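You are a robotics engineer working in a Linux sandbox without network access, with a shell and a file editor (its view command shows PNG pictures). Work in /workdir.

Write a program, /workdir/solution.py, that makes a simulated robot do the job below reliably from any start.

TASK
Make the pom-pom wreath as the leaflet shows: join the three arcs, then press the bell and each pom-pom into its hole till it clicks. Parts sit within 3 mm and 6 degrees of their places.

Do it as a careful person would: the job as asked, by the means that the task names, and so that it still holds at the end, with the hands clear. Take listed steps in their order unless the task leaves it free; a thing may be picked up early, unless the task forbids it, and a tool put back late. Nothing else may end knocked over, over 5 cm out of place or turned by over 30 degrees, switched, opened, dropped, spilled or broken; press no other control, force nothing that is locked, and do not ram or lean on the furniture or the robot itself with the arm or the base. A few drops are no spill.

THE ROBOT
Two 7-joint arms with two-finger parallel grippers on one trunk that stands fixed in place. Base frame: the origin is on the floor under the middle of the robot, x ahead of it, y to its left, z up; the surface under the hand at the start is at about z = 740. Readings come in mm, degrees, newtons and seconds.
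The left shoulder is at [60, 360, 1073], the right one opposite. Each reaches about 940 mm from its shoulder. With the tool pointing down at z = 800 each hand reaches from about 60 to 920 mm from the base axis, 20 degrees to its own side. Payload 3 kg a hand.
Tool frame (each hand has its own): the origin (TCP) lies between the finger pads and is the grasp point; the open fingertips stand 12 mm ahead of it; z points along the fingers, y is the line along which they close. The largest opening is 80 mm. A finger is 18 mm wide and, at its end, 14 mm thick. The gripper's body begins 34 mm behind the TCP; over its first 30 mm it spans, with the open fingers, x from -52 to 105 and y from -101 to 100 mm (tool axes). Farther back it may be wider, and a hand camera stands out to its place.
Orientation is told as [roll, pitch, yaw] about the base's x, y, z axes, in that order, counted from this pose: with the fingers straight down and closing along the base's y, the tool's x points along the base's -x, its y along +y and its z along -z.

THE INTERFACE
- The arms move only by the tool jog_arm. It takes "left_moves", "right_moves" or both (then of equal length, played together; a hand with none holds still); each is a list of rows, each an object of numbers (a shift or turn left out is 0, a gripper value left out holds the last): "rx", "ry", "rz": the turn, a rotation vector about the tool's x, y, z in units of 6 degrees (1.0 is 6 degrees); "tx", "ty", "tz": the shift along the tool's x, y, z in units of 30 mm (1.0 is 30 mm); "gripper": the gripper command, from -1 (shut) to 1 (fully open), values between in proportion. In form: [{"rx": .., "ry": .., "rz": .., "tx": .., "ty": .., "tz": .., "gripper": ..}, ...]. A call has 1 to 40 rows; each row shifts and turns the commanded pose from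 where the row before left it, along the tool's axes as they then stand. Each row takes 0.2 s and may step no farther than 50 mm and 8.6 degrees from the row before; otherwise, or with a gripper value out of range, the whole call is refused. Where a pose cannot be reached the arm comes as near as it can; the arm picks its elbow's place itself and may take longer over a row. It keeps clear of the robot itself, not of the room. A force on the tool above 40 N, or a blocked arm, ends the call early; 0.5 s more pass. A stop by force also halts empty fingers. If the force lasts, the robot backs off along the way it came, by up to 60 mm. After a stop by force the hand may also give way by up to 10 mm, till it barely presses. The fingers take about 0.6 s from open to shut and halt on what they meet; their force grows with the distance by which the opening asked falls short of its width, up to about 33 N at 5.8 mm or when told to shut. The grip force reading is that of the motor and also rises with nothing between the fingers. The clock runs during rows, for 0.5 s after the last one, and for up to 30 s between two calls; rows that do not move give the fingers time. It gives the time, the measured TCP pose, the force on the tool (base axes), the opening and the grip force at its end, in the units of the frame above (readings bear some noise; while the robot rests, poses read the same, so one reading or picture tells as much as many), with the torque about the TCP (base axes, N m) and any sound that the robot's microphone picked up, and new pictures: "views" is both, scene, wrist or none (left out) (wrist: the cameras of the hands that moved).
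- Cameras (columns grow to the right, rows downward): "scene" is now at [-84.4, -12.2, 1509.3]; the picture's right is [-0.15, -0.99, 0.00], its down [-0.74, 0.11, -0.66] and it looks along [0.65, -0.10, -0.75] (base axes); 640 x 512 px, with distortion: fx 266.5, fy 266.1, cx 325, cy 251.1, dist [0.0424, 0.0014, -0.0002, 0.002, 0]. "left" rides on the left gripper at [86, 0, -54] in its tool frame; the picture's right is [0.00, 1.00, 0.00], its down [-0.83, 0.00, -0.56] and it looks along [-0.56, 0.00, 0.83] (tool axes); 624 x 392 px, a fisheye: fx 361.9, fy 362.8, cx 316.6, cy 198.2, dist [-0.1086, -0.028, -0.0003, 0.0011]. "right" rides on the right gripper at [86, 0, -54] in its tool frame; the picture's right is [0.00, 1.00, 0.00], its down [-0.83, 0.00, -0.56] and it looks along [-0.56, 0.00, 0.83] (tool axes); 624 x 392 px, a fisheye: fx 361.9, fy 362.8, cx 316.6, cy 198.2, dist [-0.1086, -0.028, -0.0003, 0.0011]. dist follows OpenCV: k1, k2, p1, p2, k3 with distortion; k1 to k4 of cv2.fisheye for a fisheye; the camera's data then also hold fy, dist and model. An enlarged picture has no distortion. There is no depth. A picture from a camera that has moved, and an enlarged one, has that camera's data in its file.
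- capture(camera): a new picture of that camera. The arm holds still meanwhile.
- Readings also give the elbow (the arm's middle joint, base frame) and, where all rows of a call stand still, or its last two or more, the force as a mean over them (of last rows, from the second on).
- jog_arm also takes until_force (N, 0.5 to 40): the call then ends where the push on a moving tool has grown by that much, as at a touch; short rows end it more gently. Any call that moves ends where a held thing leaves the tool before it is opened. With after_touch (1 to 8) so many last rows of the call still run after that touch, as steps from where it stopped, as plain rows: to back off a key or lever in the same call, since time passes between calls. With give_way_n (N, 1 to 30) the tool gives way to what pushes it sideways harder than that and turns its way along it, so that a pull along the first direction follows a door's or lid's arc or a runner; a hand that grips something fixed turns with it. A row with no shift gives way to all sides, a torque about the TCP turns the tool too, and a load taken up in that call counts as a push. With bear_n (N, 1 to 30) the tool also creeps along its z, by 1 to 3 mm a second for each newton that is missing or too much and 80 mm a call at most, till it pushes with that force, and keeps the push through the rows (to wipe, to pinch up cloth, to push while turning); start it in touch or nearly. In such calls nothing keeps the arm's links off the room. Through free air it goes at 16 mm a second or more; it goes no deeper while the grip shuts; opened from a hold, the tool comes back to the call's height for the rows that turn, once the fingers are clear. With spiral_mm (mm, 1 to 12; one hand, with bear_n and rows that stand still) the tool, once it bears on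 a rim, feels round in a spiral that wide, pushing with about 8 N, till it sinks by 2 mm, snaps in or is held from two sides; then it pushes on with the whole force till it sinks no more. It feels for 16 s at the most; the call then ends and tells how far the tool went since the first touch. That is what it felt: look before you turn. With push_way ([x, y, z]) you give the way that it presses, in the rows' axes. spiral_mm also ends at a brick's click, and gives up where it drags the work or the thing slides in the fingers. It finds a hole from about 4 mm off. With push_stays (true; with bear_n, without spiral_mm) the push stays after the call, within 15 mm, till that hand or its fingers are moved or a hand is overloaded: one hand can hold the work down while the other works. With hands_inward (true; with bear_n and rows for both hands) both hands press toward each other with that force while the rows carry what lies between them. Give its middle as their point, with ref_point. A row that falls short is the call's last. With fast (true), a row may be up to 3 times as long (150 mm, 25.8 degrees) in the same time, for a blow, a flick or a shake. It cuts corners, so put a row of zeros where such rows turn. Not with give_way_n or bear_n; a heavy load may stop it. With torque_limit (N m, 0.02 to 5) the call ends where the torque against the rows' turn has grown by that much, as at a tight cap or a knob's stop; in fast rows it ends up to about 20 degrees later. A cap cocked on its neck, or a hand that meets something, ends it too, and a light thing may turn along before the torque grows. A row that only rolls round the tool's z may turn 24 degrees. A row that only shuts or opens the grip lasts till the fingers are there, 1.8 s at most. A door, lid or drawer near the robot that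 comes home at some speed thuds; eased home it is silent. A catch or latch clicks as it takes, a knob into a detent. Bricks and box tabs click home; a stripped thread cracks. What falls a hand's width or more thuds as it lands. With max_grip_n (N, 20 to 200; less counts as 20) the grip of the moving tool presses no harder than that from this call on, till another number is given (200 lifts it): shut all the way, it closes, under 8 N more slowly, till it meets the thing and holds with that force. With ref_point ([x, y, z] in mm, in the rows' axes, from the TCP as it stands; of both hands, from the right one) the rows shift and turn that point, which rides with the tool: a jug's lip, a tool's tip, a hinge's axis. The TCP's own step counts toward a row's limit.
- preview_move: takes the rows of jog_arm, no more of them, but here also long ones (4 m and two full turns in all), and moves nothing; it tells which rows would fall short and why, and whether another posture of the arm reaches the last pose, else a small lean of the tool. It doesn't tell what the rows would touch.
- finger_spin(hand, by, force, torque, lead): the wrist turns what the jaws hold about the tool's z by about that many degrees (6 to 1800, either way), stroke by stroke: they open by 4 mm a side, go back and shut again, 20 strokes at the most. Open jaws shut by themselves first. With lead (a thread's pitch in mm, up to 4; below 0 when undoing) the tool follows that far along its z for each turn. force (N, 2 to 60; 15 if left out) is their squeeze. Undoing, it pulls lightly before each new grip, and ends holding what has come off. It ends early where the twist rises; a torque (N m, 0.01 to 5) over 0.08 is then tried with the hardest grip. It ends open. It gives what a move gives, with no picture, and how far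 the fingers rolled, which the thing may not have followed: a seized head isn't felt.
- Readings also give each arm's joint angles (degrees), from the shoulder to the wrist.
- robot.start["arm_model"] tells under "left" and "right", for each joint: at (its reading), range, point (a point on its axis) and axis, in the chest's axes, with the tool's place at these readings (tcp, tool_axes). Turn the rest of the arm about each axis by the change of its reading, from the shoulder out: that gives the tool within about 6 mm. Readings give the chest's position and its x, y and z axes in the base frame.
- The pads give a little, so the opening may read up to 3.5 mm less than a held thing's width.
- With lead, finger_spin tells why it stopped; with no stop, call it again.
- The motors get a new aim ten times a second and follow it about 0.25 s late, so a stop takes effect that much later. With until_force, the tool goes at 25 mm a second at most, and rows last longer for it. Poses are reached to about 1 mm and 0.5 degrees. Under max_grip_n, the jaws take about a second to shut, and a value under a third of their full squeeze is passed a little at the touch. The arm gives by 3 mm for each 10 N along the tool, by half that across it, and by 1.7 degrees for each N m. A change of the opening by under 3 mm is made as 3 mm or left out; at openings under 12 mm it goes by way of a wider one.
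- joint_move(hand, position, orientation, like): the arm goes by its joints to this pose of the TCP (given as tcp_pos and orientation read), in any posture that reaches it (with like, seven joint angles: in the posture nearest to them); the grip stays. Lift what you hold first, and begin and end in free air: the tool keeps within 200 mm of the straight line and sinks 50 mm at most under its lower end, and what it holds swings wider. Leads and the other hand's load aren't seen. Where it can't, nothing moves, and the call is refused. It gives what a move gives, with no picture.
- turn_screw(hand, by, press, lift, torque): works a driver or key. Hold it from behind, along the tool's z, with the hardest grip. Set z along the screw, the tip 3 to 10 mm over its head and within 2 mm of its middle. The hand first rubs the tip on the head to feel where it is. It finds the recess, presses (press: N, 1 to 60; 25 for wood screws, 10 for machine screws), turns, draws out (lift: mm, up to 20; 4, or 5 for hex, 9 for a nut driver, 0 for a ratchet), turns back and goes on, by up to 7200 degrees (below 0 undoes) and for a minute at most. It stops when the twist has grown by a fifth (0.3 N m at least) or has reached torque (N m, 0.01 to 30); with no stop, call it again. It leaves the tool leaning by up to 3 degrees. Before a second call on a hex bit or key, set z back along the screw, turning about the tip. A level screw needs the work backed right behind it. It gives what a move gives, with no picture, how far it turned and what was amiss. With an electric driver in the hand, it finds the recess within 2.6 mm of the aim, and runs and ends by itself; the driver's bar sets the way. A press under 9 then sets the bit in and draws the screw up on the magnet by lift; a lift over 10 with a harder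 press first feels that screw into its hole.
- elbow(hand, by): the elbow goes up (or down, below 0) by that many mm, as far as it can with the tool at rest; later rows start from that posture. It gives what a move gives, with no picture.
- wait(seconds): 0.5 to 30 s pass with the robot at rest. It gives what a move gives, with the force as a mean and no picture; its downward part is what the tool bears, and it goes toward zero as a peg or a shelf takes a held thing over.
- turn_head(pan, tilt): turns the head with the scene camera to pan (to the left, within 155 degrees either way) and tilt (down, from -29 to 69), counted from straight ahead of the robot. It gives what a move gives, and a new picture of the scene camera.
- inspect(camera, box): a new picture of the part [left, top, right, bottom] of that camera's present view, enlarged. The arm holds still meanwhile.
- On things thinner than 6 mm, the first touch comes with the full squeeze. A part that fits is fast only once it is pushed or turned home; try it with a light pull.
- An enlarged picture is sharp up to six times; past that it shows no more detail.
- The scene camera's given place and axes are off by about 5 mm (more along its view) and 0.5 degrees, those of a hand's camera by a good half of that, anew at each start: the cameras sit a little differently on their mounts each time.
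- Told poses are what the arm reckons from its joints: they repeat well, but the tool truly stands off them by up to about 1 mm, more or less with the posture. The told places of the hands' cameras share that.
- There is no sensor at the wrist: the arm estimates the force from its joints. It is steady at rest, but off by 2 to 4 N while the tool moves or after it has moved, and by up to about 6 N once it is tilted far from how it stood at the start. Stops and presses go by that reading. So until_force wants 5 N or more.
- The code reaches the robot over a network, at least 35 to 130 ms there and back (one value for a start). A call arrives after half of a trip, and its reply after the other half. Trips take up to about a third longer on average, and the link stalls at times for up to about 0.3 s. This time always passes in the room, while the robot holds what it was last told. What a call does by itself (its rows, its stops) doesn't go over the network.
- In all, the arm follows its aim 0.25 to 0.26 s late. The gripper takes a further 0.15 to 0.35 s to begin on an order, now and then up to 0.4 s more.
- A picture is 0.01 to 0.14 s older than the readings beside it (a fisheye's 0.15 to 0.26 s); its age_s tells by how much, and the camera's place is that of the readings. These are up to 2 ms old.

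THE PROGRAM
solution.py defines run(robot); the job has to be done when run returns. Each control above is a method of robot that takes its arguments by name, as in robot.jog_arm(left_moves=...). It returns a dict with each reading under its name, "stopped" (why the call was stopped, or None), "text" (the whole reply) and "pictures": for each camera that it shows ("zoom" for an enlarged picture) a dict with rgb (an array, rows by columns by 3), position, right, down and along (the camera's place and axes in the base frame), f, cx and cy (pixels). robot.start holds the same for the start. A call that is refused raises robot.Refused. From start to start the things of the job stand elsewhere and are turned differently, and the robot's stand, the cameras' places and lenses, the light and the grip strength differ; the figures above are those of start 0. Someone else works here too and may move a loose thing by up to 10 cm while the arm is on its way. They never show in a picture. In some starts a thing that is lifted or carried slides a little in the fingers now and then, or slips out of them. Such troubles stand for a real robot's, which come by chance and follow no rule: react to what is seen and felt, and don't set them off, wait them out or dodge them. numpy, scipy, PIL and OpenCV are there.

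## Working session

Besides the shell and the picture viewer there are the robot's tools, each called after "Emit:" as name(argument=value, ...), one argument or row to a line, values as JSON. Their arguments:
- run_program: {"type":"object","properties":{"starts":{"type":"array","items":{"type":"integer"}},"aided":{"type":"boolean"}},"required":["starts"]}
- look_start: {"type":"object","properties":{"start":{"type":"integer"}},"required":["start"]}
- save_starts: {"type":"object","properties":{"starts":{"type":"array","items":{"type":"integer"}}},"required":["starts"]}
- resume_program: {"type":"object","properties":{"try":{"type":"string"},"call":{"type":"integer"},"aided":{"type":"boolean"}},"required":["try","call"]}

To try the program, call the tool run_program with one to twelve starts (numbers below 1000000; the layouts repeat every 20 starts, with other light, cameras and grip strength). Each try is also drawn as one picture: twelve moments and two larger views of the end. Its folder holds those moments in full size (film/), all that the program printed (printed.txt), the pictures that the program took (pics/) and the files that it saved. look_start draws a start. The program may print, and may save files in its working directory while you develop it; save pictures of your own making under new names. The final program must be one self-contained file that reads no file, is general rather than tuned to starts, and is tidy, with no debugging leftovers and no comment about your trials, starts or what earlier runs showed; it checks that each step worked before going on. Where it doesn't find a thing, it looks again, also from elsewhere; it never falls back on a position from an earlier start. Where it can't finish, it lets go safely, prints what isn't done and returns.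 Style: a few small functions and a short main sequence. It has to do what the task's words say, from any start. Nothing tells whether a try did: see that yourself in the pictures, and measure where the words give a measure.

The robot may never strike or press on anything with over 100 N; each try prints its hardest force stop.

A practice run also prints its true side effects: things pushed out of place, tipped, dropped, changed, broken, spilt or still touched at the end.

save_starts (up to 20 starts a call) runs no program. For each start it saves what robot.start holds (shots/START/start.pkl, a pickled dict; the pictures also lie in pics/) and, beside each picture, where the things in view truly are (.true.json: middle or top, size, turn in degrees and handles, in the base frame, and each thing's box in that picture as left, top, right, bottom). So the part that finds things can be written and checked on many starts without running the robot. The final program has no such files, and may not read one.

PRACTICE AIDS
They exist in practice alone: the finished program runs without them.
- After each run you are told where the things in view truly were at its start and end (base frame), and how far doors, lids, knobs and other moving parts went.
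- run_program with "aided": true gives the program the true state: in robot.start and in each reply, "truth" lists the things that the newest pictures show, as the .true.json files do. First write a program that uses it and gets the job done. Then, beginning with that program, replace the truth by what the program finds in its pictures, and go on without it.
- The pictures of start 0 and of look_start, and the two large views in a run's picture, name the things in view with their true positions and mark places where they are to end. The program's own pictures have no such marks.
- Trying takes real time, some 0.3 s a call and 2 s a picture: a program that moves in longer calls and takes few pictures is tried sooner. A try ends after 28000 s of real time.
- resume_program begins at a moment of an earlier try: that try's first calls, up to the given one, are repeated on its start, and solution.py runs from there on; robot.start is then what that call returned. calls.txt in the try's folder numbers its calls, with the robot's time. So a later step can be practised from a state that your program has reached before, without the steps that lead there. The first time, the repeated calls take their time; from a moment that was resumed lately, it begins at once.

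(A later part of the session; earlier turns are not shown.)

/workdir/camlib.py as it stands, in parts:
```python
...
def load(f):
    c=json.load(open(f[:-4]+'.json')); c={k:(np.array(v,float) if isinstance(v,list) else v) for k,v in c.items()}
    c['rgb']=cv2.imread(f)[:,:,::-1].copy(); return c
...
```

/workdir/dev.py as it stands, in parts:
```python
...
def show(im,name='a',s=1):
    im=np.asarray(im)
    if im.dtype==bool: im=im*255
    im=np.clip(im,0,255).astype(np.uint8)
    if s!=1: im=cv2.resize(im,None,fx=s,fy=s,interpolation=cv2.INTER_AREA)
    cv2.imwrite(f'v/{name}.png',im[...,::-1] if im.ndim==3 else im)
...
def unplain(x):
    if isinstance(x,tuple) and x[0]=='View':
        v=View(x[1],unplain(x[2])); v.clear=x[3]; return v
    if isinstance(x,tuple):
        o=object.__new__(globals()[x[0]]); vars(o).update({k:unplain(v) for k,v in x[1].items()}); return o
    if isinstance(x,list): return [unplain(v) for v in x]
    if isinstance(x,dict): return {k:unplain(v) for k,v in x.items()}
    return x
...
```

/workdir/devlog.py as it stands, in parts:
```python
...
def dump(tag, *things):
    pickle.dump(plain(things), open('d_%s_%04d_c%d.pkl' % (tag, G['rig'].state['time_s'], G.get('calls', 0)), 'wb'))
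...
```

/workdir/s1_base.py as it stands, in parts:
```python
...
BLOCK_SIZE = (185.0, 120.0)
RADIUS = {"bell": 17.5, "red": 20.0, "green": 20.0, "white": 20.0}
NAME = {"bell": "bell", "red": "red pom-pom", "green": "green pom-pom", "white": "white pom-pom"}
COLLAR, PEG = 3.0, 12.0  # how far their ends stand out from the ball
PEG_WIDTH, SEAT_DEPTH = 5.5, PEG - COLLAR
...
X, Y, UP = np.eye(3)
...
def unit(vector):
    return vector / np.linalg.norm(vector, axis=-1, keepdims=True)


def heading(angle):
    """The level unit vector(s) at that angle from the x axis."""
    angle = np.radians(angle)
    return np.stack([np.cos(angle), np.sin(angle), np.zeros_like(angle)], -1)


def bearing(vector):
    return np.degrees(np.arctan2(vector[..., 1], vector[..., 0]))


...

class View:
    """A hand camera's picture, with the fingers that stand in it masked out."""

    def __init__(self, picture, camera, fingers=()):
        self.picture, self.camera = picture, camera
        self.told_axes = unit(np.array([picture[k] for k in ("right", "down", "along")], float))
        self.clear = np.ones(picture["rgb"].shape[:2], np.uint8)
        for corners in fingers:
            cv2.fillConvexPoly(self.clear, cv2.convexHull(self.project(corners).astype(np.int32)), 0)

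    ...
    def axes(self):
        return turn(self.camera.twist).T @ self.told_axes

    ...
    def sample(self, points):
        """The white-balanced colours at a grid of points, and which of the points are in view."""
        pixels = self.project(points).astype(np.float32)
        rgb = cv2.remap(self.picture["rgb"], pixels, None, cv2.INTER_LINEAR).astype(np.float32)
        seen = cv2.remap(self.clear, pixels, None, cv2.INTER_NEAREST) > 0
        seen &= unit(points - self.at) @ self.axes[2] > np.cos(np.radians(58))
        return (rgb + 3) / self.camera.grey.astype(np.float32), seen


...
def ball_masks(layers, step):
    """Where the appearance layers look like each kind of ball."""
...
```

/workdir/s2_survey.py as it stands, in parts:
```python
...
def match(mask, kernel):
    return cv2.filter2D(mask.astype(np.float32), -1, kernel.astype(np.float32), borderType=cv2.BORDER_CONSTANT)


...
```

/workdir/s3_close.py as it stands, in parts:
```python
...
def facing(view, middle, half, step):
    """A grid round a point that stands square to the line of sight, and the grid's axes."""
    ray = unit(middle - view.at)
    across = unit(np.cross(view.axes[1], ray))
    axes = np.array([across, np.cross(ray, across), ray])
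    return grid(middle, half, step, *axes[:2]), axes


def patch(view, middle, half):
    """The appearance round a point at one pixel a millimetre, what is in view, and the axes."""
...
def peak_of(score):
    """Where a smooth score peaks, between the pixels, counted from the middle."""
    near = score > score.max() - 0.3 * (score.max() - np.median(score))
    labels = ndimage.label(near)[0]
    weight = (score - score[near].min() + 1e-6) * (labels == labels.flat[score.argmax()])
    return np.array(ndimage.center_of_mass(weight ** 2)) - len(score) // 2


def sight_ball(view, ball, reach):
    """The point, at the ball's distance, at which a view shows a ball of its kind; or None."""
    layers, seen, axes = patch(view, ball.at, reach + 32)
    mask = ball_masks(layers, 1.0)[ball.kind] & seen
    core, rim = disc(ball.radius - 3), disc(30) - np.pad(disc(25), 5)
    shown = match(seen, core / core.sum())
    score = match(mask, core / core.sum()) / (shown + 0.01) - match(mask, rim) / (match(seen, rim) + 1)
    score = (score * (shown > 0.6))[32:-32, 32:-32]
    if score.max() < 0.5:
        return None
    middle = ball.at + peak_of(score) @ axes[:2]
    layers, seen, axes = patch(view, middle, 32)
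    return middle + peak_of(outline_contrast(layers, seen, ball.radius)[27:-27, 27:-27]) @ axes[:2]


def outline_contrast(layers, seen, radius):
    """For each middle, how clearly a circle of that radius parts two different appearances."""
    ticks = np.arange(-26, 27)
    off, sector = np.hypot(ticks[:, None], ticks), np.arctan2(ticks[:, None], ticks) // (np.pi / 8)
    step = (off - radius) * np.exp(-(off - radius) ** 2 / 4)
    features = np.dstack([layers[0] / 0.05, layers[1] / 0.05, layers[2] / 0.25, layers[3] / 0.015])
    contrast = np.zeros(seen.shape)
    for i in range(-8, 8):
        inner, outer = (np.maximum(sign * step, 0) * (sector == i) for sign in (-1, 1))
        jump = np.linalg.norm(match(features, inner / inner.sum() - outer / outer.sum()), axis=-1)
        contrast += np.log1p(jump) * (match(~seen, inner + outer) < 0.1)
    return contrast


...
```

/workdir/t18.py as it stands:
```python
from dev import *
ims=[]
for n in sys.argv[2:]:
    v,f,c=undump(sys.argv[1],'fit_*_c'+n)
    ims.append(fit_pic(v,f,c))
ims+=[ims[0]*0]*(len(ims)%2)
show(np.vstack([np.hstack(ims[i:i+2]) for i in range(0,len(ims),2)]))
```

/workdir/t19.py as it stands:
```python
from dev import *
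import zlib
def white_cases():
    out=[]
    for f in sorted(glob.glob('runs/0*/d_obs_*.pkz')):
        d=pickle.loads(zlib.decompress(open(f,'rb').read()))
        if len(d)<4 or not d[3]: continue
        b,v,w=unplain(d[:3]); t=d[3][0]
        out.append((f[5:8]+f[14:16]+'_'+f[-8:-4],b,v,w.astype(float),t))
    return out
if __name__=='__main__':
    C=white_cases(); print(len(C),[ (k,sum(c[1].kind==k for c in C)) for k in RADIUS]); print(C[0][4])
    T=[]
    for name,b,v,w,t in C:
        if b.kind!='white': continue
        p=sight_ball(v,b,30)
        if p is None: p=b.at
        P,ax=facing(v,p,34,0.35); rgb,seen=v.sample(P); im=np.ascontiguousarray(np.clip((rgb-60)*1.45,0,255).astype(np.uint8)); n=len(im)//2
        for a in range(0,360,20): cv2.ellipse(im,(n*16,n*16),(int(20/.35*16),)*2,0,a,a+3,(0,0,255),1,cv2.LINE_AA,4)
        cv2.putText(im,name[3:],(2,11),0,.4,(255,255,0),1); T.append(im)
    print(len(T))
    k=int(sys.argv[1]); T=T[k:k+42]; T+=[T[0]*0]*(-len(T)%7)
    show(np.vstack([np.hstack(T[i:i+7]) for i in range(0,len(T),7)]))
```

View /workdir/v/a.png

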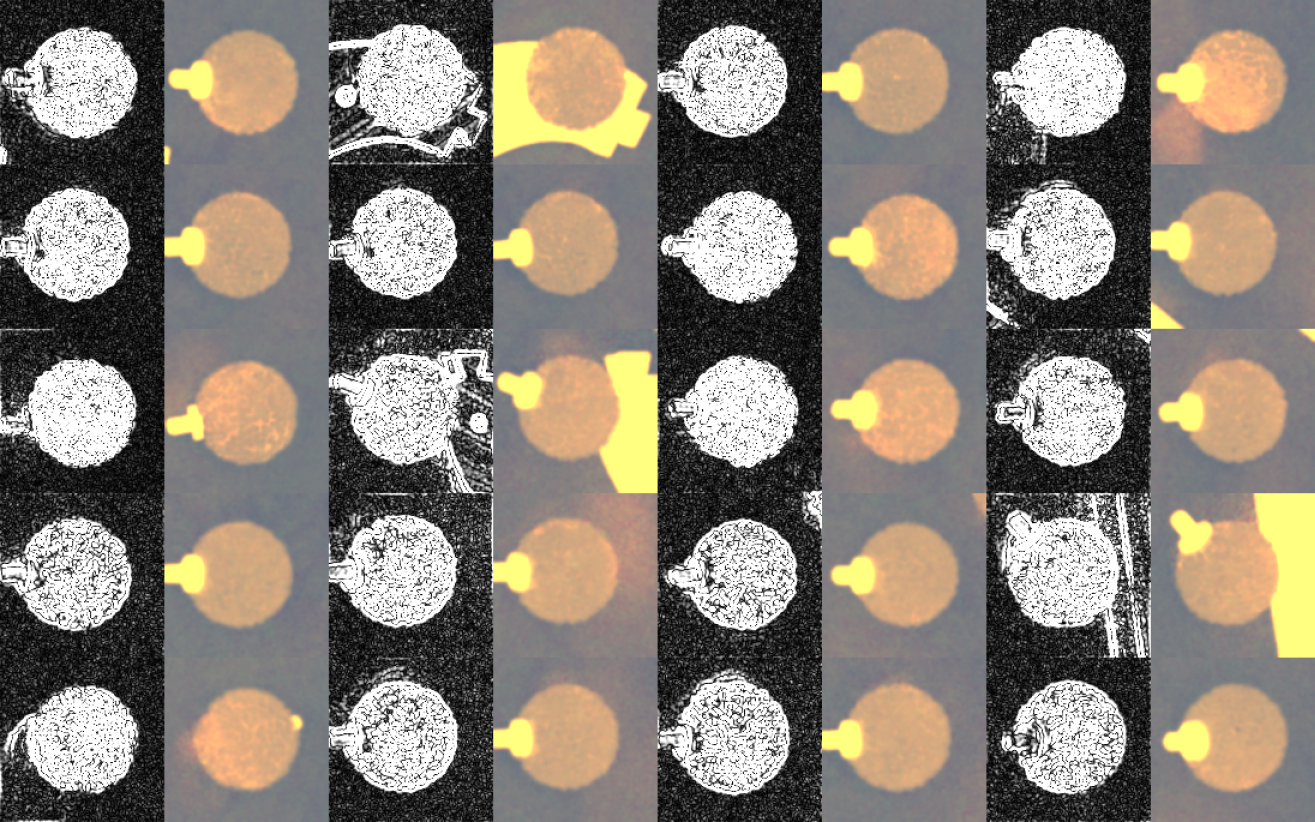

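```bash
cd /workdir && cat > t21.py <<'EOF'
from t19 import *
import dev
C=white_cases()
def true_centre(b,v,w,t):
    el=np.radians(t['tilt']-90)
    d=heading(t['yaw'])*np.cos(el)+UP*np.sin(el)
    return np.array(t['centre'])-6*d,d
def make(fluff,W):
    def outline_contrast(layers, seen, radius):
        radius=radius+fluff*(radius>18)
        ticks = np.arange(-27, 28)
        off, sector = np.hypot(ticks[:, None], ticks), np.arctan2(ticks[:, None], ticks) // (np.pi / 8)
        step = (off - radius) * np.exp(-(off - radius) ** 2 / 4)
        features = np.dstack([layers[i]/W[i] for i in range(4)])
        contrast = np.zeros(seen.shape)
        for i in range(-8, 8):
            inner, outer = (np.maximum(sign * step, 0) * (sector == i) for sign in (-1, 1))
            jump = np.linalg.norm(match(features, inner / inner.sum() - outer / outer.sum()), axis=-1)
            contrast += np.log1p(jump) * (match(~seen, inner + outer) < 0.1)
        return contrast
    return outline_contrast
for fluff,W in ((0,(.05,.05,.25,.015)),(1,(.05,.05,.25,.015)),(1.5,(.05,.05,.25,.015)),(2,(.05,.05,.25,.015)),(1.2,(.02,.02,.25,.015)),(1.2,(.02,.02,.5,.05)),(1.2,(.02,.02,1,1))):
    dev.outline_contrast=make(fluff,W); E={}
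    for name,b,v,w,t in C:
        c,d=true_centre(b,v,w,t)
        if b.peg_is_sure and b.peg@d<0.7: 
            if fluff==0: print('yaw?',name,t['yaw'],bearing(b.peg))
            continue
        b=replace(b,at=b.at+unit(b.at-v.at)*(np.linalg.norm(c-v.at)-np.linalg.norm(b.at-v.at)))
        p=dev.sight_ball(v,b,30)
        if p is None: continue
        _,ax=facing(v,c,1,1); E.setdefault(b.kind=='white',[]).append((p-c)@ax[:2].T)
    print(fluff,W,[(k,np.mean(e,0),np.std(e,0),abs(np.array(e)).max(0)) for k,e in E.items()])
EOF
python3 t21.py
```

```text
yaw? 02741_0286 -168.0 102.34235741402722
yaw? 02741_0385 64.0 -88.98842970427154
yaw? 02741_0405 -164.0 -74.1443767183259
yaw? 02741_0447 -8.0 -98.98883708486653
yaw? 02741_0495 76.0 -133.53599999999253
yaw? 02741_0514 28.0 117.43064541753533
yaw? 02741_0597 102.0 9.336000000007465
yaw? 02741_0640 30.0 122.0520000000028
yaw? 02741_0680 -126.0 144.11286094432012
yaw? 02741_0786 -88.0 2.37483771155618
yaw? 02741_0835 -126.0 142.24326068415877
yaw? 02741_0895 -124.0 146.7976453263527
yaw? 02741_0950 -125.0 146.66119735814448
yaw? 02741_0953 -125.0 147.70542820830028
yaw? 02741_0973 -65.0 -155.3199576195809
yaw? 02741_1092 -148.0 124.61308199858861
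yaw? 02741_1278 23.0 -130.5959999999972
yaw? 02741_1295 -7.0 -101.8737819625369
yaw? 02748_0058 -123.0 -35.51999999998695
yaw? 02748_0282 -162.0 -71.99501102975444
yaw? 02748_0300 98.0 -171.16698028413396
yaw? 02748_0341 -134.0 135.7069454548364
yaw? 02748_0489 -118.0 -28.988673059803617
yaw? 02748_0612 64.0 154.1217279313512
yaw? 02748_0658 -130.0 138.61629580550158
yaw? 02748_0661 -130.0 142.44520343810618
yaw? 02748_0677 -118.0 91.65355265313832
yaw? 02748_0739 -180.0 91.0736585397952
yaw? 02748_0803 -26.0 -179.46561276009456
yaw? 02748_0872 -105.0 162.94750192144338
yaw? 02748_0892 -105.0 166.5690806624847
yaw? 02748_0912 -115.0 157.09848706676124
yaw? 02748_0914 -115.0 156.83448095076824
yaw? 02748_0932 -130.0 87.05463166110566
yaw? 02748_0984 -2.0 86.75189420996175
0 (0.05, 0.05, 0.25, 0.015) [(False, array([1.77, 0.39]), array([2.48, 0.92]), array([8.49, 2.07])), (True, array([0.8 , 1.56]), array([3.49, 2.88]), array([8.75, 6.04]))]
1 (0.05, 0.05, 0.25, 0.015) [(False, array([1.73, 0.14]), array([2.49, 0.8 ]), array([8.51, 1.8 ])), (True, array([0.39, 0.57]), array([3.57, 2.49]), array([9.12, 6.58]))]
1.5 (0.05, 0.05, 0.25, 0.015) [(False, array([1.72, 0.09]), array([2.48, 0.78]), array([8.51, 1.81])), (True, array([0.33, 0.57]), array([3.49, 2.43]), array([9.1 , 6.59]))]
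2 (0.05, 0.05, 0.25, 0.015) [(False, array([1.67, 0.01]), array([2.5 , 0.77]), array([8.52, 1.84])), (True, array([0.35, 0.61]), array([3.44, 2.38]), array([9.  , 6.52]))]
1.2 (0.02, 0.02, 0.25, 0.015) [(False, array([1.72, 0.12]), array([2.49, 0.8 ]), array([8.51, 1.82])), (True, array([0.28, 0.63]), array([3.51, 2.45]), array([9.27, 6.6 ]))]
1.2 (0.02, 0.02, 0.5, 0.05) [(False, array([1.72, 0.12]), array([2.49, 0.8 ]), array([8.51, 1.82])), (True, array([0.26, 0.64]), array([3.5 , 2.46]), array([9.3 , 6.58]))]
1.2 (0.02, 0.02, 1, 1) [(False, array([1.72, 0.12]), array([2.49, 0.8 ]), array([8.51, 1.82])), (True, array([0.26, 0.66]), array([3.5 , 2.45]), array([9.3 , 6.58]))]
```

```bash
cd /workdir && cat > t21.py <<'EOF'
from t19 import *
import dev
C=white_cases()
def true_centre(b,v,w,t):
    el=np.radians(t['tilt']-90); best=None
    for n in range(4):
        d=heading(t['yaw']+90*n)*np.cos(el)+UP*np.sin(el); c=np.array(t['centre'])-6*d
        p=sight_ball(v,replace(b,at=c),14)
        e=np.linalg.norm(p-c) if p is not None else 99
        if best is None or e<best[0]: best=(e,c,d)
    return best[1:]
def make(fluff,W):
    def outline_contrast(layers, seen, radius):
        radius=radius+fluff*(radius>18)
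        ticks = np.arange(-27, 28)
        off, sector = np.hypot(ticks[:, None], ticks), np.arctan2(ticks[:, None], ticks) // (np.pi / 8)
        step = (off - radius) * np.exp(-(off - radius) ** 2 / 4)
        features = np.dstack([layers[i]/W[i] for i in range(4)])
        contrast = np.zeros(seen.shape)
        for i in range(-8, 8):
            inner, outer = (np.maximum(sign * step, 0) * (sector == i) for sign in (-1, 1))
            jump = np.linalg.norm(match(features, inner / inner.sum() - outer / outer.sum()), axis=-1)
            contrast += np.log1p(jump) * (match(~seen, inner + outer) < 0.1)
        return contrast
    return outline_contrast
if __name__=='__main__':
  dev.outline_contrast=make(1.2,(.02,.02,.5,.05))
  TC=[true_centre(*c[1:]) for c in C]; pickle.dump(TC,open('v/tc.pkl','wb'))
  for fluff,W in ((0,(.05,.05,.25,.015)),(1,(.05,.05,.25,.015)),(1.5,(.05,.05,.25,.015)),(2,(.05,.05,.25,.015)),(1.2,(.02,.02,.25,.015)),(1.2,(.02,.02,.5,.05)),(1.2,(.02,.02,1,1))):
    dev.outline_contrast=make(fluff,W); E={}
    for (name,b,v,w,t),(c,d) in zip(C,TC):
        b=replace(b,at=b.at+unit(b.at-v.at)*(np.linalg.norm(c-v.at)-np.linalg.norm(b.at-v.at)))
        p=dev.sight_ball(v,b,30)
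        if p is None: continue
        _,ax=facing(v,c,1,1); E.setdefault(b.kind=='white',[]).append((p-c)@ax[:2].T)
    print(fluff,W,[(k,np.mean(e,0),np.std(e,0),abs(np.array(e)).max(0)) for k,e in E.items()])
EOF
python3 t21.py | sed 's/array//g'
```

```text
0 (0.05, 0.05, 0.25, 0.015) [(False, ([0.36, 0.61]), ([1.16, 0.99]), ([3.63, 3.74])), (True, ([1.19, 2.03]), ([1.51, 2.28]), ([3.92, 6.04]))]
1 (0.05, 0.05, 0.25, 0.015) [(False, ([0.34, 0.4 ]), ([1.16, 1.  ]), ([3.48, 3.73])), (True, ([0.75, 0.52]), ([1.37, 0.84]), ([3.77, 2.46]))]
1.5 (0.05, 0.05, 0.25, 0.015) [(False, ([0.34, 0.34]), ([1.15, 1.01]), ([3.39, 3.71])), (True, ([0.7 , 0.55]), ([1.35, 0.77]), ([3.76, 1.73]))]
2 (0.05, 0.05, 0.25, 0.015) [(False, ([0.3 , 0.23]), ([1.16, 1.02]), ([3.29, 3.68])), (True, ([0.68, 0.54]), ([1.35, 0.75]), ([3.77, 1.75]))]
1.2 (0.02, 0.02, 0.25, 0.015) [(False, ([0.34, 0.37]), ([1.15, 1.  ]), ([3.44, 3.71])), (True, ([0.66, 0.61]), ([1.32, 0.8 ]), ([3.8 , 1.87]))]
1.2 (0.02, 0.02, 0.5, 0.05) [(False, ([0.35, 0.37]), ([1.16, 1.  ]), ([3.44, 3.71])), (True, ([0.65, 0.62]), ([1.31, 0.8 ]), ([3.82, 1.89]))]
1.2 (0.02, 0.02, 1, 1) [(False, ([0.34, 0.37]), ([1.15, 1.  ]), ([3.44, 3.71])), (True, ([0.64, 0.62]), ([1.3, 0.8]), ([3.83, 1.88]))]
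```

```bash
cd /workdir && python3 - <<'EOF'
import re
p='s1_base.py'; s=open(p).read()
s=s.replace('''RADIUS = {"bell": 17.5, "red": 20.0, "green": 20.0, "white": 20.0}
''','''RADIUS = {"bell": 17.5, "red": 20.0, "green": 20.0, "white": 20.0}
FLUFF = 1.4  # a pom-pom looks that much bigger than it is to the fingers
''')
s=s.replace('''        rgb = cv2.remap(self.picture["rgb"], pixels, None, cv2.INTER_LINEAR).astype(np.float32)
''','''        rgb = cv2.remap(self.rgb, pixels, None, cv2.INTER_LINEAR)
''')
s=s.replace('''        self.clear = np.ones(picture["rgb"].shape[:2], np.uint8)
''','''        self.rgb = unclipped(picture["rgb"])
        self.clear = np.ones(self.rgb.shape[:2], np.uint8)
''')
s=s.replace('''        return (rgb + 3) / self.camera.grey.astype(np.float32), seen
''','''        return rgb / self.camera.grey.astype(np.float32), seen
''')
s=s.replace('''class View:
''','''def unclipped(rgb):
    """Brightly lit wood overexposes the red; its green and blue tell what it would have been."""
    red, green, blue = np.moveaxis(rgb + np.float32(3), -1, 0)
    return np.dstack([np.where(red > 245, np.maximum(red, green * (green / blue) ** 0.6), red), green, blue])


class View:
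''')
open(p,'w').write(s)
p='s3_close.py'; s=open(p).read()
s=s.replace('''    return middle + peak_of(outline_contrast(layers, seen, ball.radius)[27:-27, 27:-27]) @ axes[:2]
''','''    contrast = outline_contrast(layers, seen, ball.radius + FLUFF * (ball.kind != "bell"))
    return middle + peak_of(contrast[27:-27, 27:-27]) @ axes[:2]
''')
s=s.replace("layers[0] / 0.05, layers[1] / 0.05, layers[2] / 0.25, layers[3] / 0.015","layers[0] / 0.03, layers[1] / 0.03, layers[2] / 0.3, layers[3] / 0.025")
open(p,'w').write(s)
EOF
python3 t18.py 027_start40 25 124 151 116; grep -v 'jog press' runs/027_start40/log.txt | cut -c1-220
```

```text
   0.0 c0 stand_clear
  25.7 c13 survey [([653.0, -39.0], 16, 1, True), ([473.0, -72.0], 94, 1, False), ([648.0, -116.0], 270, 1, False)] b663,-193? r686,-244 r808,47? g659,-9 g640,-77 g814,-311 w542,136 w806,-397 w881,324? w744,100 w559,-430
  25.7 c13 lay_hanger
  25.7 c13 site [410. -40. 752.] 270
  25.7 c13 carry_arc
  56.1 c15   fit look_at_arc 1 [0 1 2 3] moved [ 0.2  2.2 -0.9] [0.  0.1 0.6]
  62.6 c19   grasped right [738.3 -12.8 753.9] [  0.    0.2 106.6] err [ 0.9 -0.1 -0.1] w 44.4 cost -1
  68.8 c21    jog carry_arc right [ 410.6 -127.   754. ]  F [-1.7, -0.6, 3.9] w 44.4 ['touch']
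  73.4 c25   fit look_at_arc 1 [1] moved [-1.1  0.2 -0. ] [0. 0. 0.]
  73.4 c25 SETBACK an arc is not where it was seen ['lay_hanger', 'carry_arc', 'look_at_arc']
  73.4 c25 stand_clear
  81.6 c28   unwind right [62.6, -62.7, -81.4] [-22.4, -7.5, -1.7] 
 109.1 c41 survey [([472.0, -72.0], 92, 1, False), ([410.0, -40.0], 270, 1, True), ([648.0, -116.0], 270, 1, False)] b663,-194? r686,-244 r808,48? g659,-9 g640,-77 g814,-312 w803,-397 w541,137 w761,-221 w559,-428? w744,1
 109.1 c41 lay_hanger
 109.1 c41 site [410. -40. 752.] 270.0
 109.1 c41 join_arc
 135.2 c44   fit look_at_ring 1 [0 1 2 3] moved [-0.5  0.9 -1.1] [ 0.  -0.  -0.6]
 138.7 c46   fit look_at_arc 1 [0 1 2 3] moved [-2.5  0.2 -0.8] [-0.  -0.1  1. ]
 145.2 c50    jog grasp right [466.5  15.3 787.3]  F [-1.0, -1.4, -0.7] w 34.3 ['stopped in row 5 (right hand): the held thing left the tool; the commanded pose is now the measured one']
 145.2 c50 SETBACK the arm was stopped: stopped in row 5 (right hand): the held thing left the tool; the commanded pose is now the measured one ['join_arc', 'join_arc', 'grasp']
 145.2 c50 stand_clear
 154.9 c53   unwind right [-119.2, 53.0, 99.9] [-23.2, -7.3, -0.8] 
 181.3 c66 survey [([410.0, -40.0], 270, 1, True), ([473.0, -72.0], 94, 1, False), ([648.0, -116.0], 270, 1, False)] b663,-194? r686,-244 r808,47? g660,-9 g640,-77 g814,-312 w542,137 w805,-396 w559,-427 w881,324? w744,10
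 181.3 c66 lay_hanger
 181.3 c66 site [410. -40. 752.] 270.0
 181.3 c66 join_arc
 206.5 c68   fit look_at_ring 1 [0 1 2 3] moved [-0.3  1.1 -1.3] [ 0.   0.  -0.6]
 215.5 c71   fit look_at_arc 1 [0 1 2 3] moved [-0.7  1.  -1. ] [-0.  -0.  -0.9]
 222.2 c75   grasped right [466.2  16.6 754. ] [   0.1    0.1 -177.1] err [-0.  -0.4  0. ] w 44.2 cost -10
 226.1 c77   fit join_arc 1 [1 2 3] moved [ 0.6  1.5 -0.8] [-0.  -0.  -0.5]
 227.3 c78    jog lower_arc right [-0.3  0.6 15.4] [-0.2  0.3 -0.3] F [-1.5, 0.3, 1.3] w 44.2 
 229.7 c79    jog lower_arc right [0.3 1.  0.7] [-0.   0.1 -0.4] F [-1.6, -1.0, 5.0] w 44.2 
 234.7 c83   fit look_at_ring 2 [0 1 2 3 5 6 7] moved [ 0.1 -0.2  0.5] [-0.1 -0.4 -0.2]
 234.7 c83 join_arc
 234.7 c83  aside bell [ 663.2 -194.1  770.7] el -29 False
 238.1 c85   observe bell True [ 663.5 -194.3  770.2] moved [ 0.3 -0.2 -0.4] peg -171 el -30 turned 3 False -2
 238.1 c85      truth [669.0, -192.0, 770.0] el 0 err [-10.6  -3.2  -2.8]
 244.4 c89   grasped right [ 663.9 -194.2  777.7] [-0.3 -0.2 80.2] err [0.4 0.1 0.5] w 36.5 cost -9
 250.7 c93  aside red [ 686.5 -244.5  760.3] el -28 True
 256.9 c95   observe red True [ 687.  -244.2  759.4] moved [ 0.4  0.3 -0.9] peg 140 el -29 turned 2 True 149
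 256.9 c95      truth [682.0, -241.0, 757.0] el -26 err [ 1.   0.2 -0.5]
 264.0 c99    jog grasp right [ 687.3 -244.1  802.1]  F [-0.5, -1.0, -0.6] w 5.7 ['stopped in row 5 (right hand): the held thing left the tool; the commanded pose is now the measured one']
 264.0 c99 SETBACK the arm was stopped: stopped in row 5 (right hand): the held thing left the tool; the commanded pose is now the measured one ['join_arc', 'join_arc', 'lay_ball_aside', 'grasp']
 264.0 c99 stand_clear
 299.2 c114 survey [([646.0, -114.0], 272, 1, False), ([410.0, -39.0], 268, 2, True)] b503,-223 r726,-246 r808,47? g660,-9 g640,-77 g814,-311 w543,137 w556,-428? w744,100 w881,323? w806,-398 w1024,284? w759,-223 w642,668
 299.2 c114 join_arc
 334.1 c116   fit look_at_ring 2 [0 1 2 3 4 5 6 7] moved [ 0.7  1.4 -0.7] [-0.6 -0.   1.3]
 341.8 c118   fit look_at_arc 1 [0 1 2 3] moved [ 0.7 -0.6 -1.1] [ 0.   0.2 -1.4]
 348.6 c122   grasped right [ 638.5 -202.7  753.9] [ 0.   0.  -6.6] err [ 0.3 -0.6 -0.1] w 43.3 cost -8
 357.1 c124   fit join_arc 1 [2 3] moved [-1.2 -2.  -8.4] [ 0.1 -0.1 -2. ]
 357.9 c125    jog lower_arc right [-0.3  0.6 14.9] [-0.1  0.   0. ] F [-1.9, 0.3, 1.3] w 42.9 
 359.3 c126    jog lower_arc right [ 0.2  0.7 11.3] [-0.4 -0.2  0.4] F [-2.2, -0.2, 0.8] w 42.9 ['touch']
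 362.6 c127    jog lower_arc right [-0.1 -0.7 10. ] [ 0.4  0.  -0. ] F [-0.8, 0.0, 0.0] w 42.9 
 364.0 c128    jog lower_arc right [-0.4  0.1  7.3] [ 0.3  0.  -0. ] F [-1.3, -0.5, -1.2] w 42.9 ['touch']
 367.4 c129    jog lower_arc right [ 0.6 -0.   5.4] [ 0.3 -0.  -0. ] F [-1.5, -1.0, -0.7] w 42.9 
 368.7 c130    jog lower_arc right [ 0.6 -0.   2.8] [ 0.1 -0.2  0. ] F [-1.7, -0.1, -0.5] w 42.9 ['touch']
 368.7 c130 SETBACK the arc caught on the joint ['join_arc', 'join_arc', 'lower_arc']
 368.7 c130 stand_clear
 378.3 c133    jog stand_clear right [ 431.4 -350.4  761. ]  F [-1.6, -1.0, 0.0] w 42.9 ['touch']
 411.7 c149 survey [([371.0, -287.0], 322, 1, False), ([414.0, -36.0], 270, 2, True)] b503,-242 r725,-247 r808,47? g659,-9 g640,-77 g813,-312 w542,136 w802,-398 w760,-225 w881,324? w743,100 w1042,-36? w874,-240? w845,166
 411.7 c149 join_arc
 445.4 c151   fit look_at_ring 2 [0 1 2 3 7] moved [ 0.8  0.  -0.8] [ 0.  -0.1  0.7]
 445.4 c151 SETBACK the ring is not where it was ['join_arc', 'join_arc']
 445.4 c151 stand_clear
 479.7 c166 survey [([414.0, -36.0], 270, 2, True)] b503,-241 r725,-247 r808,47? g659,-9 g640,-77 g814,-312 w558,-429 w542,137 w882,324? w758,-224 w745,100 w806,-398 w643,669? w430,-154?
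 479.7 c166 join_arc
 479.7 c166 SETBACK no loose arc is in sight ['join_arc', 'join_arc']
 479.7 c166 SystemError: too many setbacks: no loose arc is in sights1_base.py:282: RuntimeWarning: invalid value encountered in divide
  dark = 1 - bright / cv2.morphologyEx(bright, cv2.MORPH_CLOSE, disc(5.5 / step))
s1_base.py:249: RuntimeWarning: divide by zero encountered in log
  logs = np.log(rgb)
s1_base.py:250: RuntimeWarning: invalid value encountered in subtract
  return logs[..., 0] - logs[..., 2], logs[..., 0] - logs[..., 1]
```

```bash
cd /workdir && sed -i 's/rgb = cv2.remap(self.rgb, pixels, None, cv2.INTER_LINEAR)/rgb = cv2.remap(self.rgb, pixels, None, cv2.INTER_LINEAR, borderMode=cv2.BORDER_REPLICATE)/' s1_base.py && python3 t18.py 027_start40 25 124 151 116
```

```text
(no output)
```

View /workdir/v/a.png

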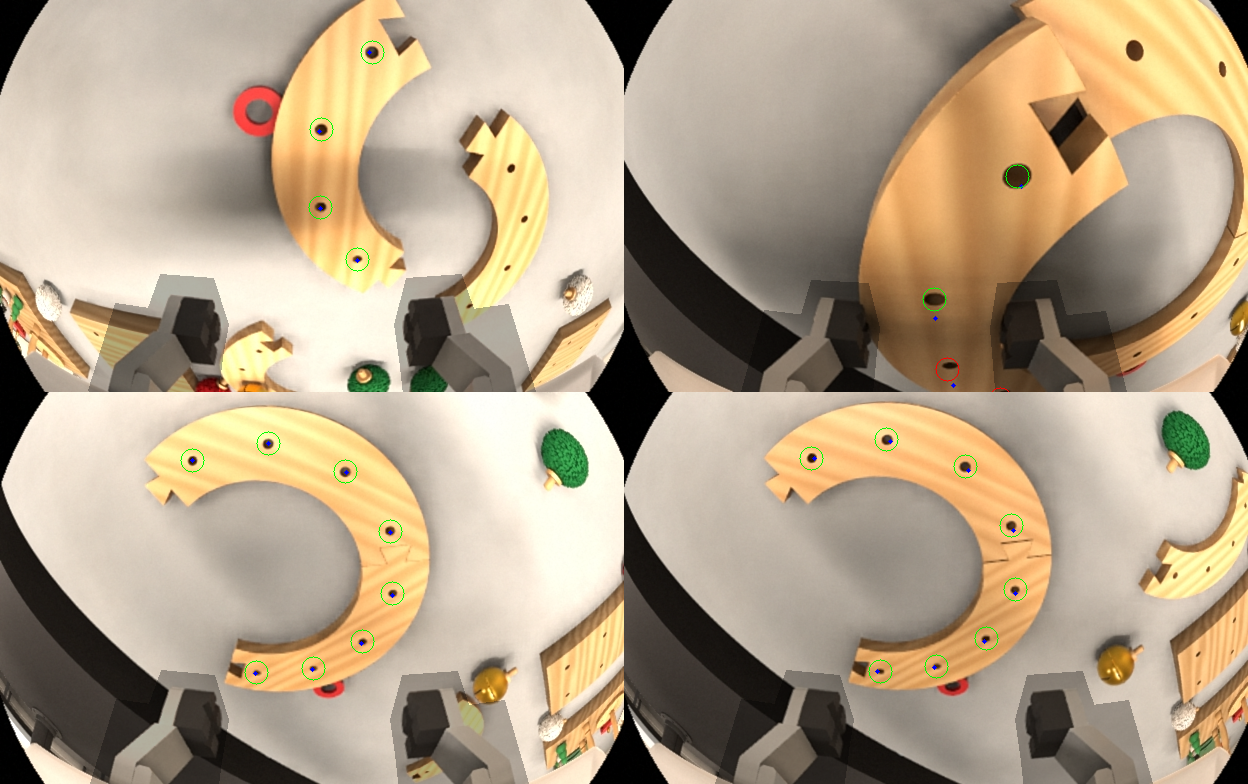

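```bash
cd /workdir && for r in 027_start41 027_start48 025_start27; do echo $r; grep -E 'jog press|  press' runs/$r/log.txt | sed -E 's/ +/ /g; s/jog press (left|right)//; s/\] \[[^]]*\] F/] F/; s/heard: //' | awk '/press/{print buf, $3,$4; buf=""; next}{ $1="";$2=""; buf=buf" |"$0}' | cut -c1-260; done
```

```text
027_start41
 |  [-0.1 -0.3 4.6] F [-3.5, 2.0, 6.6] w 33.4 |  [ 0.3 -0.6 -0.2] F [-3.4, 0.7, 8.6] w 33.4 ['snap'] press True
 |  [-0. -0.7 5.3] F [-2.1, -0.4, 3.5] w 39.0 |  [ 0.2 -1.1 -0. ] F [0.3, -1.4, 6.5] w 39.0 ['snap'] press True
 |  [ 0.1 -0.5 4.3] F [-1.4, 1.8, 4.7] w 38.2 |  [ 0.3 -0.6 -0.7] F [-2.5, 0.0, 6.7] w 38.2 ['snap'] press True
 |  [ 0.6 -0.8 5. ] F [-1.3, 1.8, 5.0] w 38.7 |  [ 0.9 -1.4 -0.5] F [-1.9, -0.7, 7.2] w 38.7 ['snap'] press True
 |  [ 0.7 -0.4 4.6] F [-0.8, 2.3, 7.0] w 37.8 |  [ 0.7 -0.6 -1. ] F [-2.0, 1.8, 7.9] w 37.8 ['snap'] press True
 |  [ 0.9 -0.7 4.8] F [-1.3, -0.4, 5.9] w 38.7 |  [ 0.8 -0.6 -0.6] F [-1.0, 2.1, 6.5] w 38.7 ['snap'] press True
 |  [-0.1 0.4 4.8] F [-1.4, 1.0, 6.9] w 38.9 |  [-0.1 0.3 -0.2] F [0.0, 1.3, 12.6] w 38.9 ['snap'] press True
 |  [ 0.2 -0.7 5. ] F [-2.2, 0.2, 7.1] w 38.9 |  [ 0.5 -0.7 -0.3] F [0.7, -0.1, 7.1] w 38.9 ['snap'] press True
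 |  [ 1.2 -0.9 4.1] F [0.7, 0.8, 7.8] w 37.9 |  [ 1.2 -0.9 -1. ] F [-1.8, -0.8, 5.9] w 37.9 ['snap'] press True
 |  [ 0.6 -0.9 8.2] F [-2.3, 2.7, 14.9] w 37.9 |  [ 1. -1.2 8.1] F [-6.1, 3.5, 27.7] w 37.9 |  [ 1.3 -1.4 7.9] F [-5.4, 2.8, 27.5] w 37.9 |  [ 1.6 -1.6 7.8] F [-5.6, 4.2, 32.5] w 37.9 press False
 |  [-0.3 -0.4 4.7] F [-0.4, 0.8, 6.3] w 37.9 |  [-0.1 -0.4 -0.7] F [-3.3, 2.0, 10.2] w 37.9 ['snap'] press True
 |  [ 0. -0.6 4.5] F [0.5, -1.3, 5.7] w 38.1 |  [-0.1 -0.6 -0.8] F [0.8, -0.8, 6.6] w 38.1 ['snap'] press True
 |  [0.4 0.5 4.4] F [-0.4, 1.9, 10.2] w 38.9 |  [1.4 0.5 4.3] F [-2.1, 0.6, 23.9] w 38.9 |  [1.9 0.9 4.2] F [-3.4, 0.1, 28.0] w 38.9 |  [2.6 1.3 4. ] F [0.9, 3.2, 19.1] w 38.9 |  [2.4 1.1 4.2] F [0.3, -1.9, 5.5] w 38.9 ['stopped in row 1 (right hand): the forc
 |  [2.1 0.9 3. ] F [3.0, 1.0, 8.3] w 38.2 |  [1.4 1.4 1.7] F [-1.6, 3.4, 20.8] w 38.2 |  [ 1.5 1.7 -0.5] F [-3.4, 3.1, 23.7] w 38.2 |  [ 1.7 2.2 -3.2] F [-3.4, 3.2, 23.8] w 38.2 |  [ 1.8 2.2 -3.9] F [-3.8, 4.0, 28.5] w 38.2 press False
 |  [-0.2 -0.8 3. ] F [1.8, 0.1, 1.3] w 38.2 |  [ 0.2 -0.4 -3.5] F [-0.1, -1.0, 0.1] w 38.2 |  [ 0.5 -0.4 -4.1] F [-1.9, -2.4, 14.5] w 38.2 |  [ 1. -0.2 -4.3] F [-4.5, -1.1, 30.3] w 38.2 press False
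 |  [ 0.1 -0.2 2.1] F [1.1, 1.1, -0.2] w 38.2 |  [ 0.2 -0.1 -3.5] F [1.0, -0.7, 2.5] w 38.2 |  [ 0.5 -0. -3.8] F [-2.5, -1.9, 18.7] w 38.2 |  [ 0.9 -0.1 -4. ] F [-2.6, -3.6, 27.7] w 38.2 |  [ 1.3 -0. -4. ] F [-3.2, -3.4, 30.2] w 38.2 press False
 |  [-0.7 0.1 1.7] F [0.1, -0.7, -0.2] w 38.2 |  [-0.1 -0.3 -4.1] F [3.0, -0.5, 1.6] w 38.2 |  [ 0.2 0. -4.4] F [1.4, -2.7, 17.9] w 38.2 |  [ 0.7 0.3 -4.5] F [-1.4, -3.5, 30.6] w 38.2 press False
 |  [ 0. -0.6 1.5] F [0.9, 0.0, 0.5] w 38.2 |  [ 0. -0.2 -3.7] F [1.3, -0.2, 4.3] w 38.2 |  [ 0.4 0.1 -4. ] F [-3.5, -1.7, 23.8] w 38.2 |  [ 0.6 0.3 -3.8] F [-5.1, -2.3, 30.5] w 38.2 press False
 |  [ 0.2 -0.5 2.2] F [1.9, 0.9, -1.5] w 38.2 |  [ 0.1 -0.7 -3.4] F [2.8, 0.8, 1.6] w 38.2 |  [ 0.5 -0.5 -3.6] F [-1.2, 0.0, 18.4] w 38.2 |  [ 1. 0. -3.6] F [-2.4, -1.6, 30.4] w 38.2 press False
 |  [ 0.5 -0.7 7.4] F [-2.9, 2.4, 12.8] w 37.9 |  [ 1. -1.9 7.4] F [-4.3, 5.1, 22.6] w 37.9 |  [ 1.1 -2.4 7.3] F [-4.3, 5.1, 28.3] w 37.9 press False
 |  [ 0.5 -0.6 4.9] F [-1.6, 1.1, 6.3] w 37.9 |  [ 0.7 -0.7 -0.1] F [-0.3, -0.2, 10.2] w 37.9 ['snap'] press True
027_start48
 |  [ 0.5 -0.3 6. ] F [-3.2, 2.4, 11.2] w 33.1 |  [ 0.8 -0.4 1.4] F [-2.3, 2.0, 14.1] w 33.1 ['snap'] press True
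 |  [1.6 0.6 9.7] F [-1.7, -7.5, 14.4] w 37.8 |  [2.2 1.4 9.6] F [-3.2, -7.6, 23.7] w 37.8 |  [2.1 1.9 9.5] F [-4.7, -8.5, 27.8] w 37.8 |  [1.9 2. 9.4] F [-5.2, -8.0, 29.8] w 37.8 press False
 |  [0. 0.9 4.6] F [-0.3, -3.3, 6.5] w 37.8 |  [ 0.4 1.1 -0.5] F [-1.0, -3.7, 8.0] w 37.8 ['snap'] press True
 |  [0.8 1.3 5.8] F [0.3, -4.4, 6.1] w 38.9 |  [1. 1.2 0.9] F [0.7, -3.8, 9.9] w 38.9 ['snap'] press True
 |  [ 0. -0.2 5. ] F [-3.7, -0.3, 8.0] w 38.5 |  [ 0.2 -0.3 -0.1] F [-3.9, 0.8, 10.7] w 38.5 ['snap'] press True
 |  [0.2 0.3 5.4] F [-1.8, -4.2, 9.5] w 37.8 |  [0.4 0.2 0.5] F [-2.3, -3.5, 9.8] w 37.8 ['snap'] press True
 |  [0.5 0.4 5.7] F [-2.8, -4.8, 10.6] w 38.5 |  [1.3 1.2 1.5] F [-1.5, -3.7, 13.9] w 38.5 ['snap'] press True
 |  [-0.1 -0.4 4.7] F [-2.7, 1.3, 8.1] w 38.5 |  [ 0.1 -1.5 -0.6] F [-2.0, 4.2, 9.8] w 38.5 ['snap'] press True
 |  [-0.3 0.7 6.7] F [-0.5, -3.8, 9.2] w 37.8 |  [0.2 0.9 1.9] F [-0.6, -3.8, 10.8] w 37.8 ['snap'] press True
 |  [1.3 1.3 9.2] F [-2.0, -4.7, 15.5] w 38.9 |  [1.6 1.9 9.2] F [-4.6, -7.4, 23.6] w 38.9 |  [1.8 2.3 9.2] F [-4.0, -6.5, 26.0] w 38.9 |  [2.4 3. 9. ] F [-4.7, -7.2, 29.9] w 38.9 press False
 |  [0.6 0.9 5. ] F [-3.1, -2.5, 5.5] w 38.9 |  [1.2 0.9 0.2] F [-1.1, -2.7, 8.5] w 38.9 ['snap'] press True
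 |  [0.5 0.9 6.1] F [-1.8, -1.7, 11.0] w 37.4 ['snap'] press True
 |  [1.1 1.2 9. ] F [-3.6, -5.8, 15.3] w 38.2 |  [1. 1.4 3.5] F [-2.7, -6.9, 11.9] w 38.2 |  [ 1.3 1.3 -0.4] F [-3.2, -8.2, 17.9] w 38.2 ['snap'] press True
 |  [-0.1 0.8 4.5] F [-2.1, -3.3, 8.1] w 37.8 |  [ 0.1 0.8 -0.4] F [-2.1, -3.2, 9.8] w 37.8 ['snap'] press True
025_start27
 |  [ 0.3 -0.1 5.2] F [-0.7, 0.0, 9.2] w 33.6 |  [0.4 0.1 0.7] F [-2.2, 1.3, 13.9] w 33.6 ['snap'] press True
 |  [ 0.4 -0.6 5.5] F [-0.9, 1.1, 8.8] w 38.6 |  [ 0.4 -1. 0.3] F [-1.2, -0.1, 10.6] w 38.6 ['snap'] press True
 |  [0.6 0.1 5. ] F [-0.7, -2.4, 7.5] w 38.2 |  [ 0.7 0.6 -0. ] F [-1.3, 0.1, 11.2] w 38.2 ['snap'] press True
 |  [-0.2 0.1 4.3] F [-2.6, -1.8, 9.9] w 38.6 |  [-0.1 0.4 0.1] F [-3.3, -0.6, 11.4] w 38.6 ['snap'] press True
 |  [0.3 0. 5. ] F [0.0, 0.8, 7.8] w 38.0 |  [0.5 0.1 0. ] F [-0.9, 0.5, 10.7] w 38.0 ['snap'] press True
 |  [0.4 0.1 5.6] F [1.8, -0.8, 8.9] w 37.6 |  [0.4 0.1 1.1] F [-0.5, -0.4, 13.9] w 37.6 ['snap'] press True
 |  [ 0.4 -0.3 5.1] F [-1.2, 0.0, 8.5] w 37.8 |  [ 0.6 -0.1 3. ] F [-2.8, 2.6, 17.6] w 37.8 |  [ 0.4 0.2 -0. ] F [-2.7, 3.5, 22.1] w 37.8 ['snap'] press True
 |  [0.4 1.2 7.7] F [-3.9, -1.5, 14.5] w 37.8 |  [0.7 1.4 7.6] F [-7.6, -1.8, 29.3] w 37.8 press False
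 |  [0.4 0.4 4.6] F [-3.3, 0.1, 9.5] w 37.8 |  [ 0.5 0.1 -0.1] F [-2.5, -0.6, 13.2] w 37.8 ['snap'] press True
 |  [0.7 0.3 4.5] F [-3.0, 0.3, 8.0] w 38.6 |  [ 1.3 0.1 -0.5] F [-0.4, 1.6, 9.7] w 38.6 ['snap'] press True
 |  [0.4 0.7 4.6] F [0.0, 0.1, 6.8] w 38.6 |  [ 0.6 0.4 -0.9] F [0.2, 0.6, 7.9] w 38.6 ['snap'] press True
 |  [0.7 0.6 7.4] F [-0.6, 2.3, 10.9] w 37.8 |  [1.2 1.1 7.3] F [-3.6, 0.1, 23.1] w 37.8 |  [1.5 1.4 7.2] F [-5.5, -2.0, 30.8] w 37.8 press False
 |  [1. 0.6 8.9] F [-2.2, 0.7, 15.4] w 37.8 |  [1. 0.6 3.5] F [-3.9, 1.3, 13.0] w 37.8 |  [ 1.3 0.5 -0.4] F [-4.8, -3.2, 17.0] w 37.8 ['snap'] press True
 |  [ 0.5 -0.9 8. ] F [-3.8, 1.2, 18.1] w 38.2 |  [ 0.7 -1. 7.9] F [-5.6, 0.8, 27.4] w 38.2 |  [ 0.9 -1.1 7.9] F [-6.4, 1.2, 30.9] w 38.2 press False
 |  [ 0.7 -0.2 5.5] F [1.7, -1.6, 9.8] w 38.2 |  [ 0.9 -0.4 3.4] F [-1.2, 0.7, 22.0] w 38.2 |  [ 1.5 -0.2 0.4] F [0.9, 1.6, 20.6] w 38.2 ['snap'] press True
```

```bash
cd /workdir && cat > t22.py <<'EOF'
import re,sys,glob,numpy as np
for r in sys.argv[1:]:
  for f in sorted(glob.glob(f'runs/{r}*/log.txt')):
    R=[]; first=True
    for l in open(f):
        n=lambda t:[float(x) for x in t.split()]
        if 'fit_ball' in l and 'SETB' not in l: kind=l.split()[3]; first=True; sees=None
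        if m:=re.search(r'taker sees \[(.*)\]',l): sees=n(m[1])
        if m:=re.search(r'tip (\w+) \[(.*)\] off \[(.*)\]',l): hand=m[1]; off=n(m[3]); step=[]
        if m:=re.search(r'jog press \w+ \[([^]]*)\].* w ([\d.]+)',l): step.append(n(m[1])[2]); w=m[2]
        if m:=re.search(r'  press (\w+)',l):
            if first: R.append((hand,off[0],off[1],step[-1]-(0 if m[1]=='True' else 8),m[1],kind,w,sees))
            first=False
    print(f)
    for x in sorted(R,key=lambda x:x[:2]): print('  %5s off %5.1f %5.1f  depth err %5.1f %5s %6s %s %s'%x)
EOF
python3 t22.py 027_start41 027_start48 025_start27
```

```text
runs/027_start41/log.txt
   left off  -1.7   0.2  depth err  -0.0  True    red 39.0 [1.1, 0.1, -0.9]
   left off  -1.2   1.7  depth err  -0.5  True  green 38.7 [0.4, -0.1, 0.5]
   left off  -0.9   1.2  depth err  -0.3  True  white 38.9 [-0.4, -0.3, 0.4]
   left off  -0.9   2.7  depth err  -0.2 False  white 37.9 [0.4, -0.1, -1.1]
   left off  -0.5   1.8  depth err  -0.7  True    red 38.2 [0.4, -0.1, 0.8]
   left off  -0.3  -0.4  depth err  -0.2  True   bell 33.4 [0.6, 0.1, -0.7]
   left off  -0.3   0.2  depth err  -0.6  True  green 38.7 [1.0, -0.1, 0.6]
   left off  -0.0  -0.5  depth err  -1.0  True  green 37.8 [0.7, 0.1, -1.1]
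   left off   0.0   0.1  depth err  -1.0  True  white 37.9 None
   left off   0.1   1.3  depth err  -0.8  True  white 38.1 [-1.3, -0.4, 0.6]
   left off   0.6   1.1  depth err  -0.7 False  white 37.9 [-1.8, -1.1, 4.8]
  right off  -1.2  -0.4  depth err  -0.2  True  white 38.9 None
  right off   1.9  -0.0  depth err  -3.8 False  white 38.9 None
runs/027_start48/log.txt
   left off  -2.2   1.5  depth err   1.4  True   bell 33.1 [1.3, -0.1, 0.4]
   left off  -1.2  -0.9  depth err  -0.6  True  white 38.5 [3.4, -0.1, -0.9]
   left off   0.2  -0.5  depth err  -0.1  True  green 38.5 [1.2, -0.1, 0.5]
  right off  -2.0   0.8  depth err   1.9  True  white 37.8 None
  right off  -2.0   0.3  depth err  -0.4  True  white 37.8 None
  right off  -1.8  -0.2  depth err   1.0 False  white 38.9 None
  right off  -1.5   0.0  depth err   1.5  True  green 38.5 [-1.3, 0.1, 1.0]
  right off  -1.2   1.0  depth err   6.1  True  white 37.4 None
  right off  -1.2   1.1  depth err  -0.4  True  white 38.2 None
  right off  -1.1   0.1  depth err   1.4 False    red 37.8 [-1.3, 0.0, 0.4]
  right off  -1.1   0.1  depth err   0.5  True  green 37.8 [-0.8, 0.1, 0.6]
  right off   0.0   1.4  depth err   0.9  True    red 38.9 [-1.0, 0.0, 0.1]
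runs/025_start27/log.txt
   left off  -1.9  -0.7  depth err   1.1  True  green 37.6 [1.8, -0.1, 0.9]
   left off  -1.2   1.7  depth err   0.0  True  green 38.0 [0.8, -0.1, 1.0]
   left off  -0.5   1.5  depth err   0.7  True   bell 33.6 [1.2, -0.1, 1.0]
   left off   0.3  -0.8  depth err   0.3  True    red 38.6 [1.1, 0.0, -0.3]
   left off   1.0   0.5  depth err  -0.0  True  white 37.8 [1.6, -0.5, 3.4]
   left off   1.7   2.0  depth err  -0.1 False  white 38.2 [-2.8, -0.4, 1.8]
  right off  -1.0  -0.8  depth err  -0.0  True    red 38.2 [0.0, -0.0, -0.3]
  right off  -0.5   0.4  depth err  -0.8 False  white 37.8 None
  right off  -0.3  -0.4  depth err   0.1  True  green 38.6 [0.5, 0.0, 0.2]
  right off   0.4  -0.3  depth err  -0.4 False  white 37.8 None
  right off   1.1  -0.8  depth err  -0.9  True  white 38.6 None
  right off   1.2  -0.1  depth err  -0.5  True  white 38.6 None
```

```bash
cd /workdir && cat > t23.py <<'EOF'
from dev import *
T=[]
for r in sys.argv[1:]:
  for f in sorted(glob.glob(f'runs/{r}*/d_take*.pkl')):
    v,b=unplain(pickle.load(open(f,'rb')))
    if b.kind!='white': continue
    p=sight_ball(v,b,12); q=b.at if p is None else p
    P,ax=facing(v,q,44,0.5); rgb,seen=v.sample(P); im=np.ascontiguousarray(np.clip(rgb*np.where(seen,1,.75)[...,None],0,255).astype(np.uint8)); n=len(im)//2
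    for a in range(0,360,20): cv2.ellipse(im,(n*16,n*16),(int(21.4/.5*16),)*2,0,a,a+4,(0,0,255) if p is not None else (255,0,0),1,cv2.LINE_AA,4)
    layers,seen,ax=patch(v,q,44); m=ball_masks(layers,1.0)['white']
    w=np.dstack([128+layers[0]*600,128+layers[1]*600,255*m]); w=cv2.resize(w,im.shape[:2],interpolation=cv2.INTER_NEAREST)
    T.append(np.hstack([im,np.clip(w,0,255)]))
T+=[T[0]*0]*(-len(T)%4)
show(np.vstack([np.hstack(T[i:i+4]) for i in range(0,len(T),4)]))
EOF
python3 t23.py 027_start41 027_start48 025_start27
```

```text
(no output)
```

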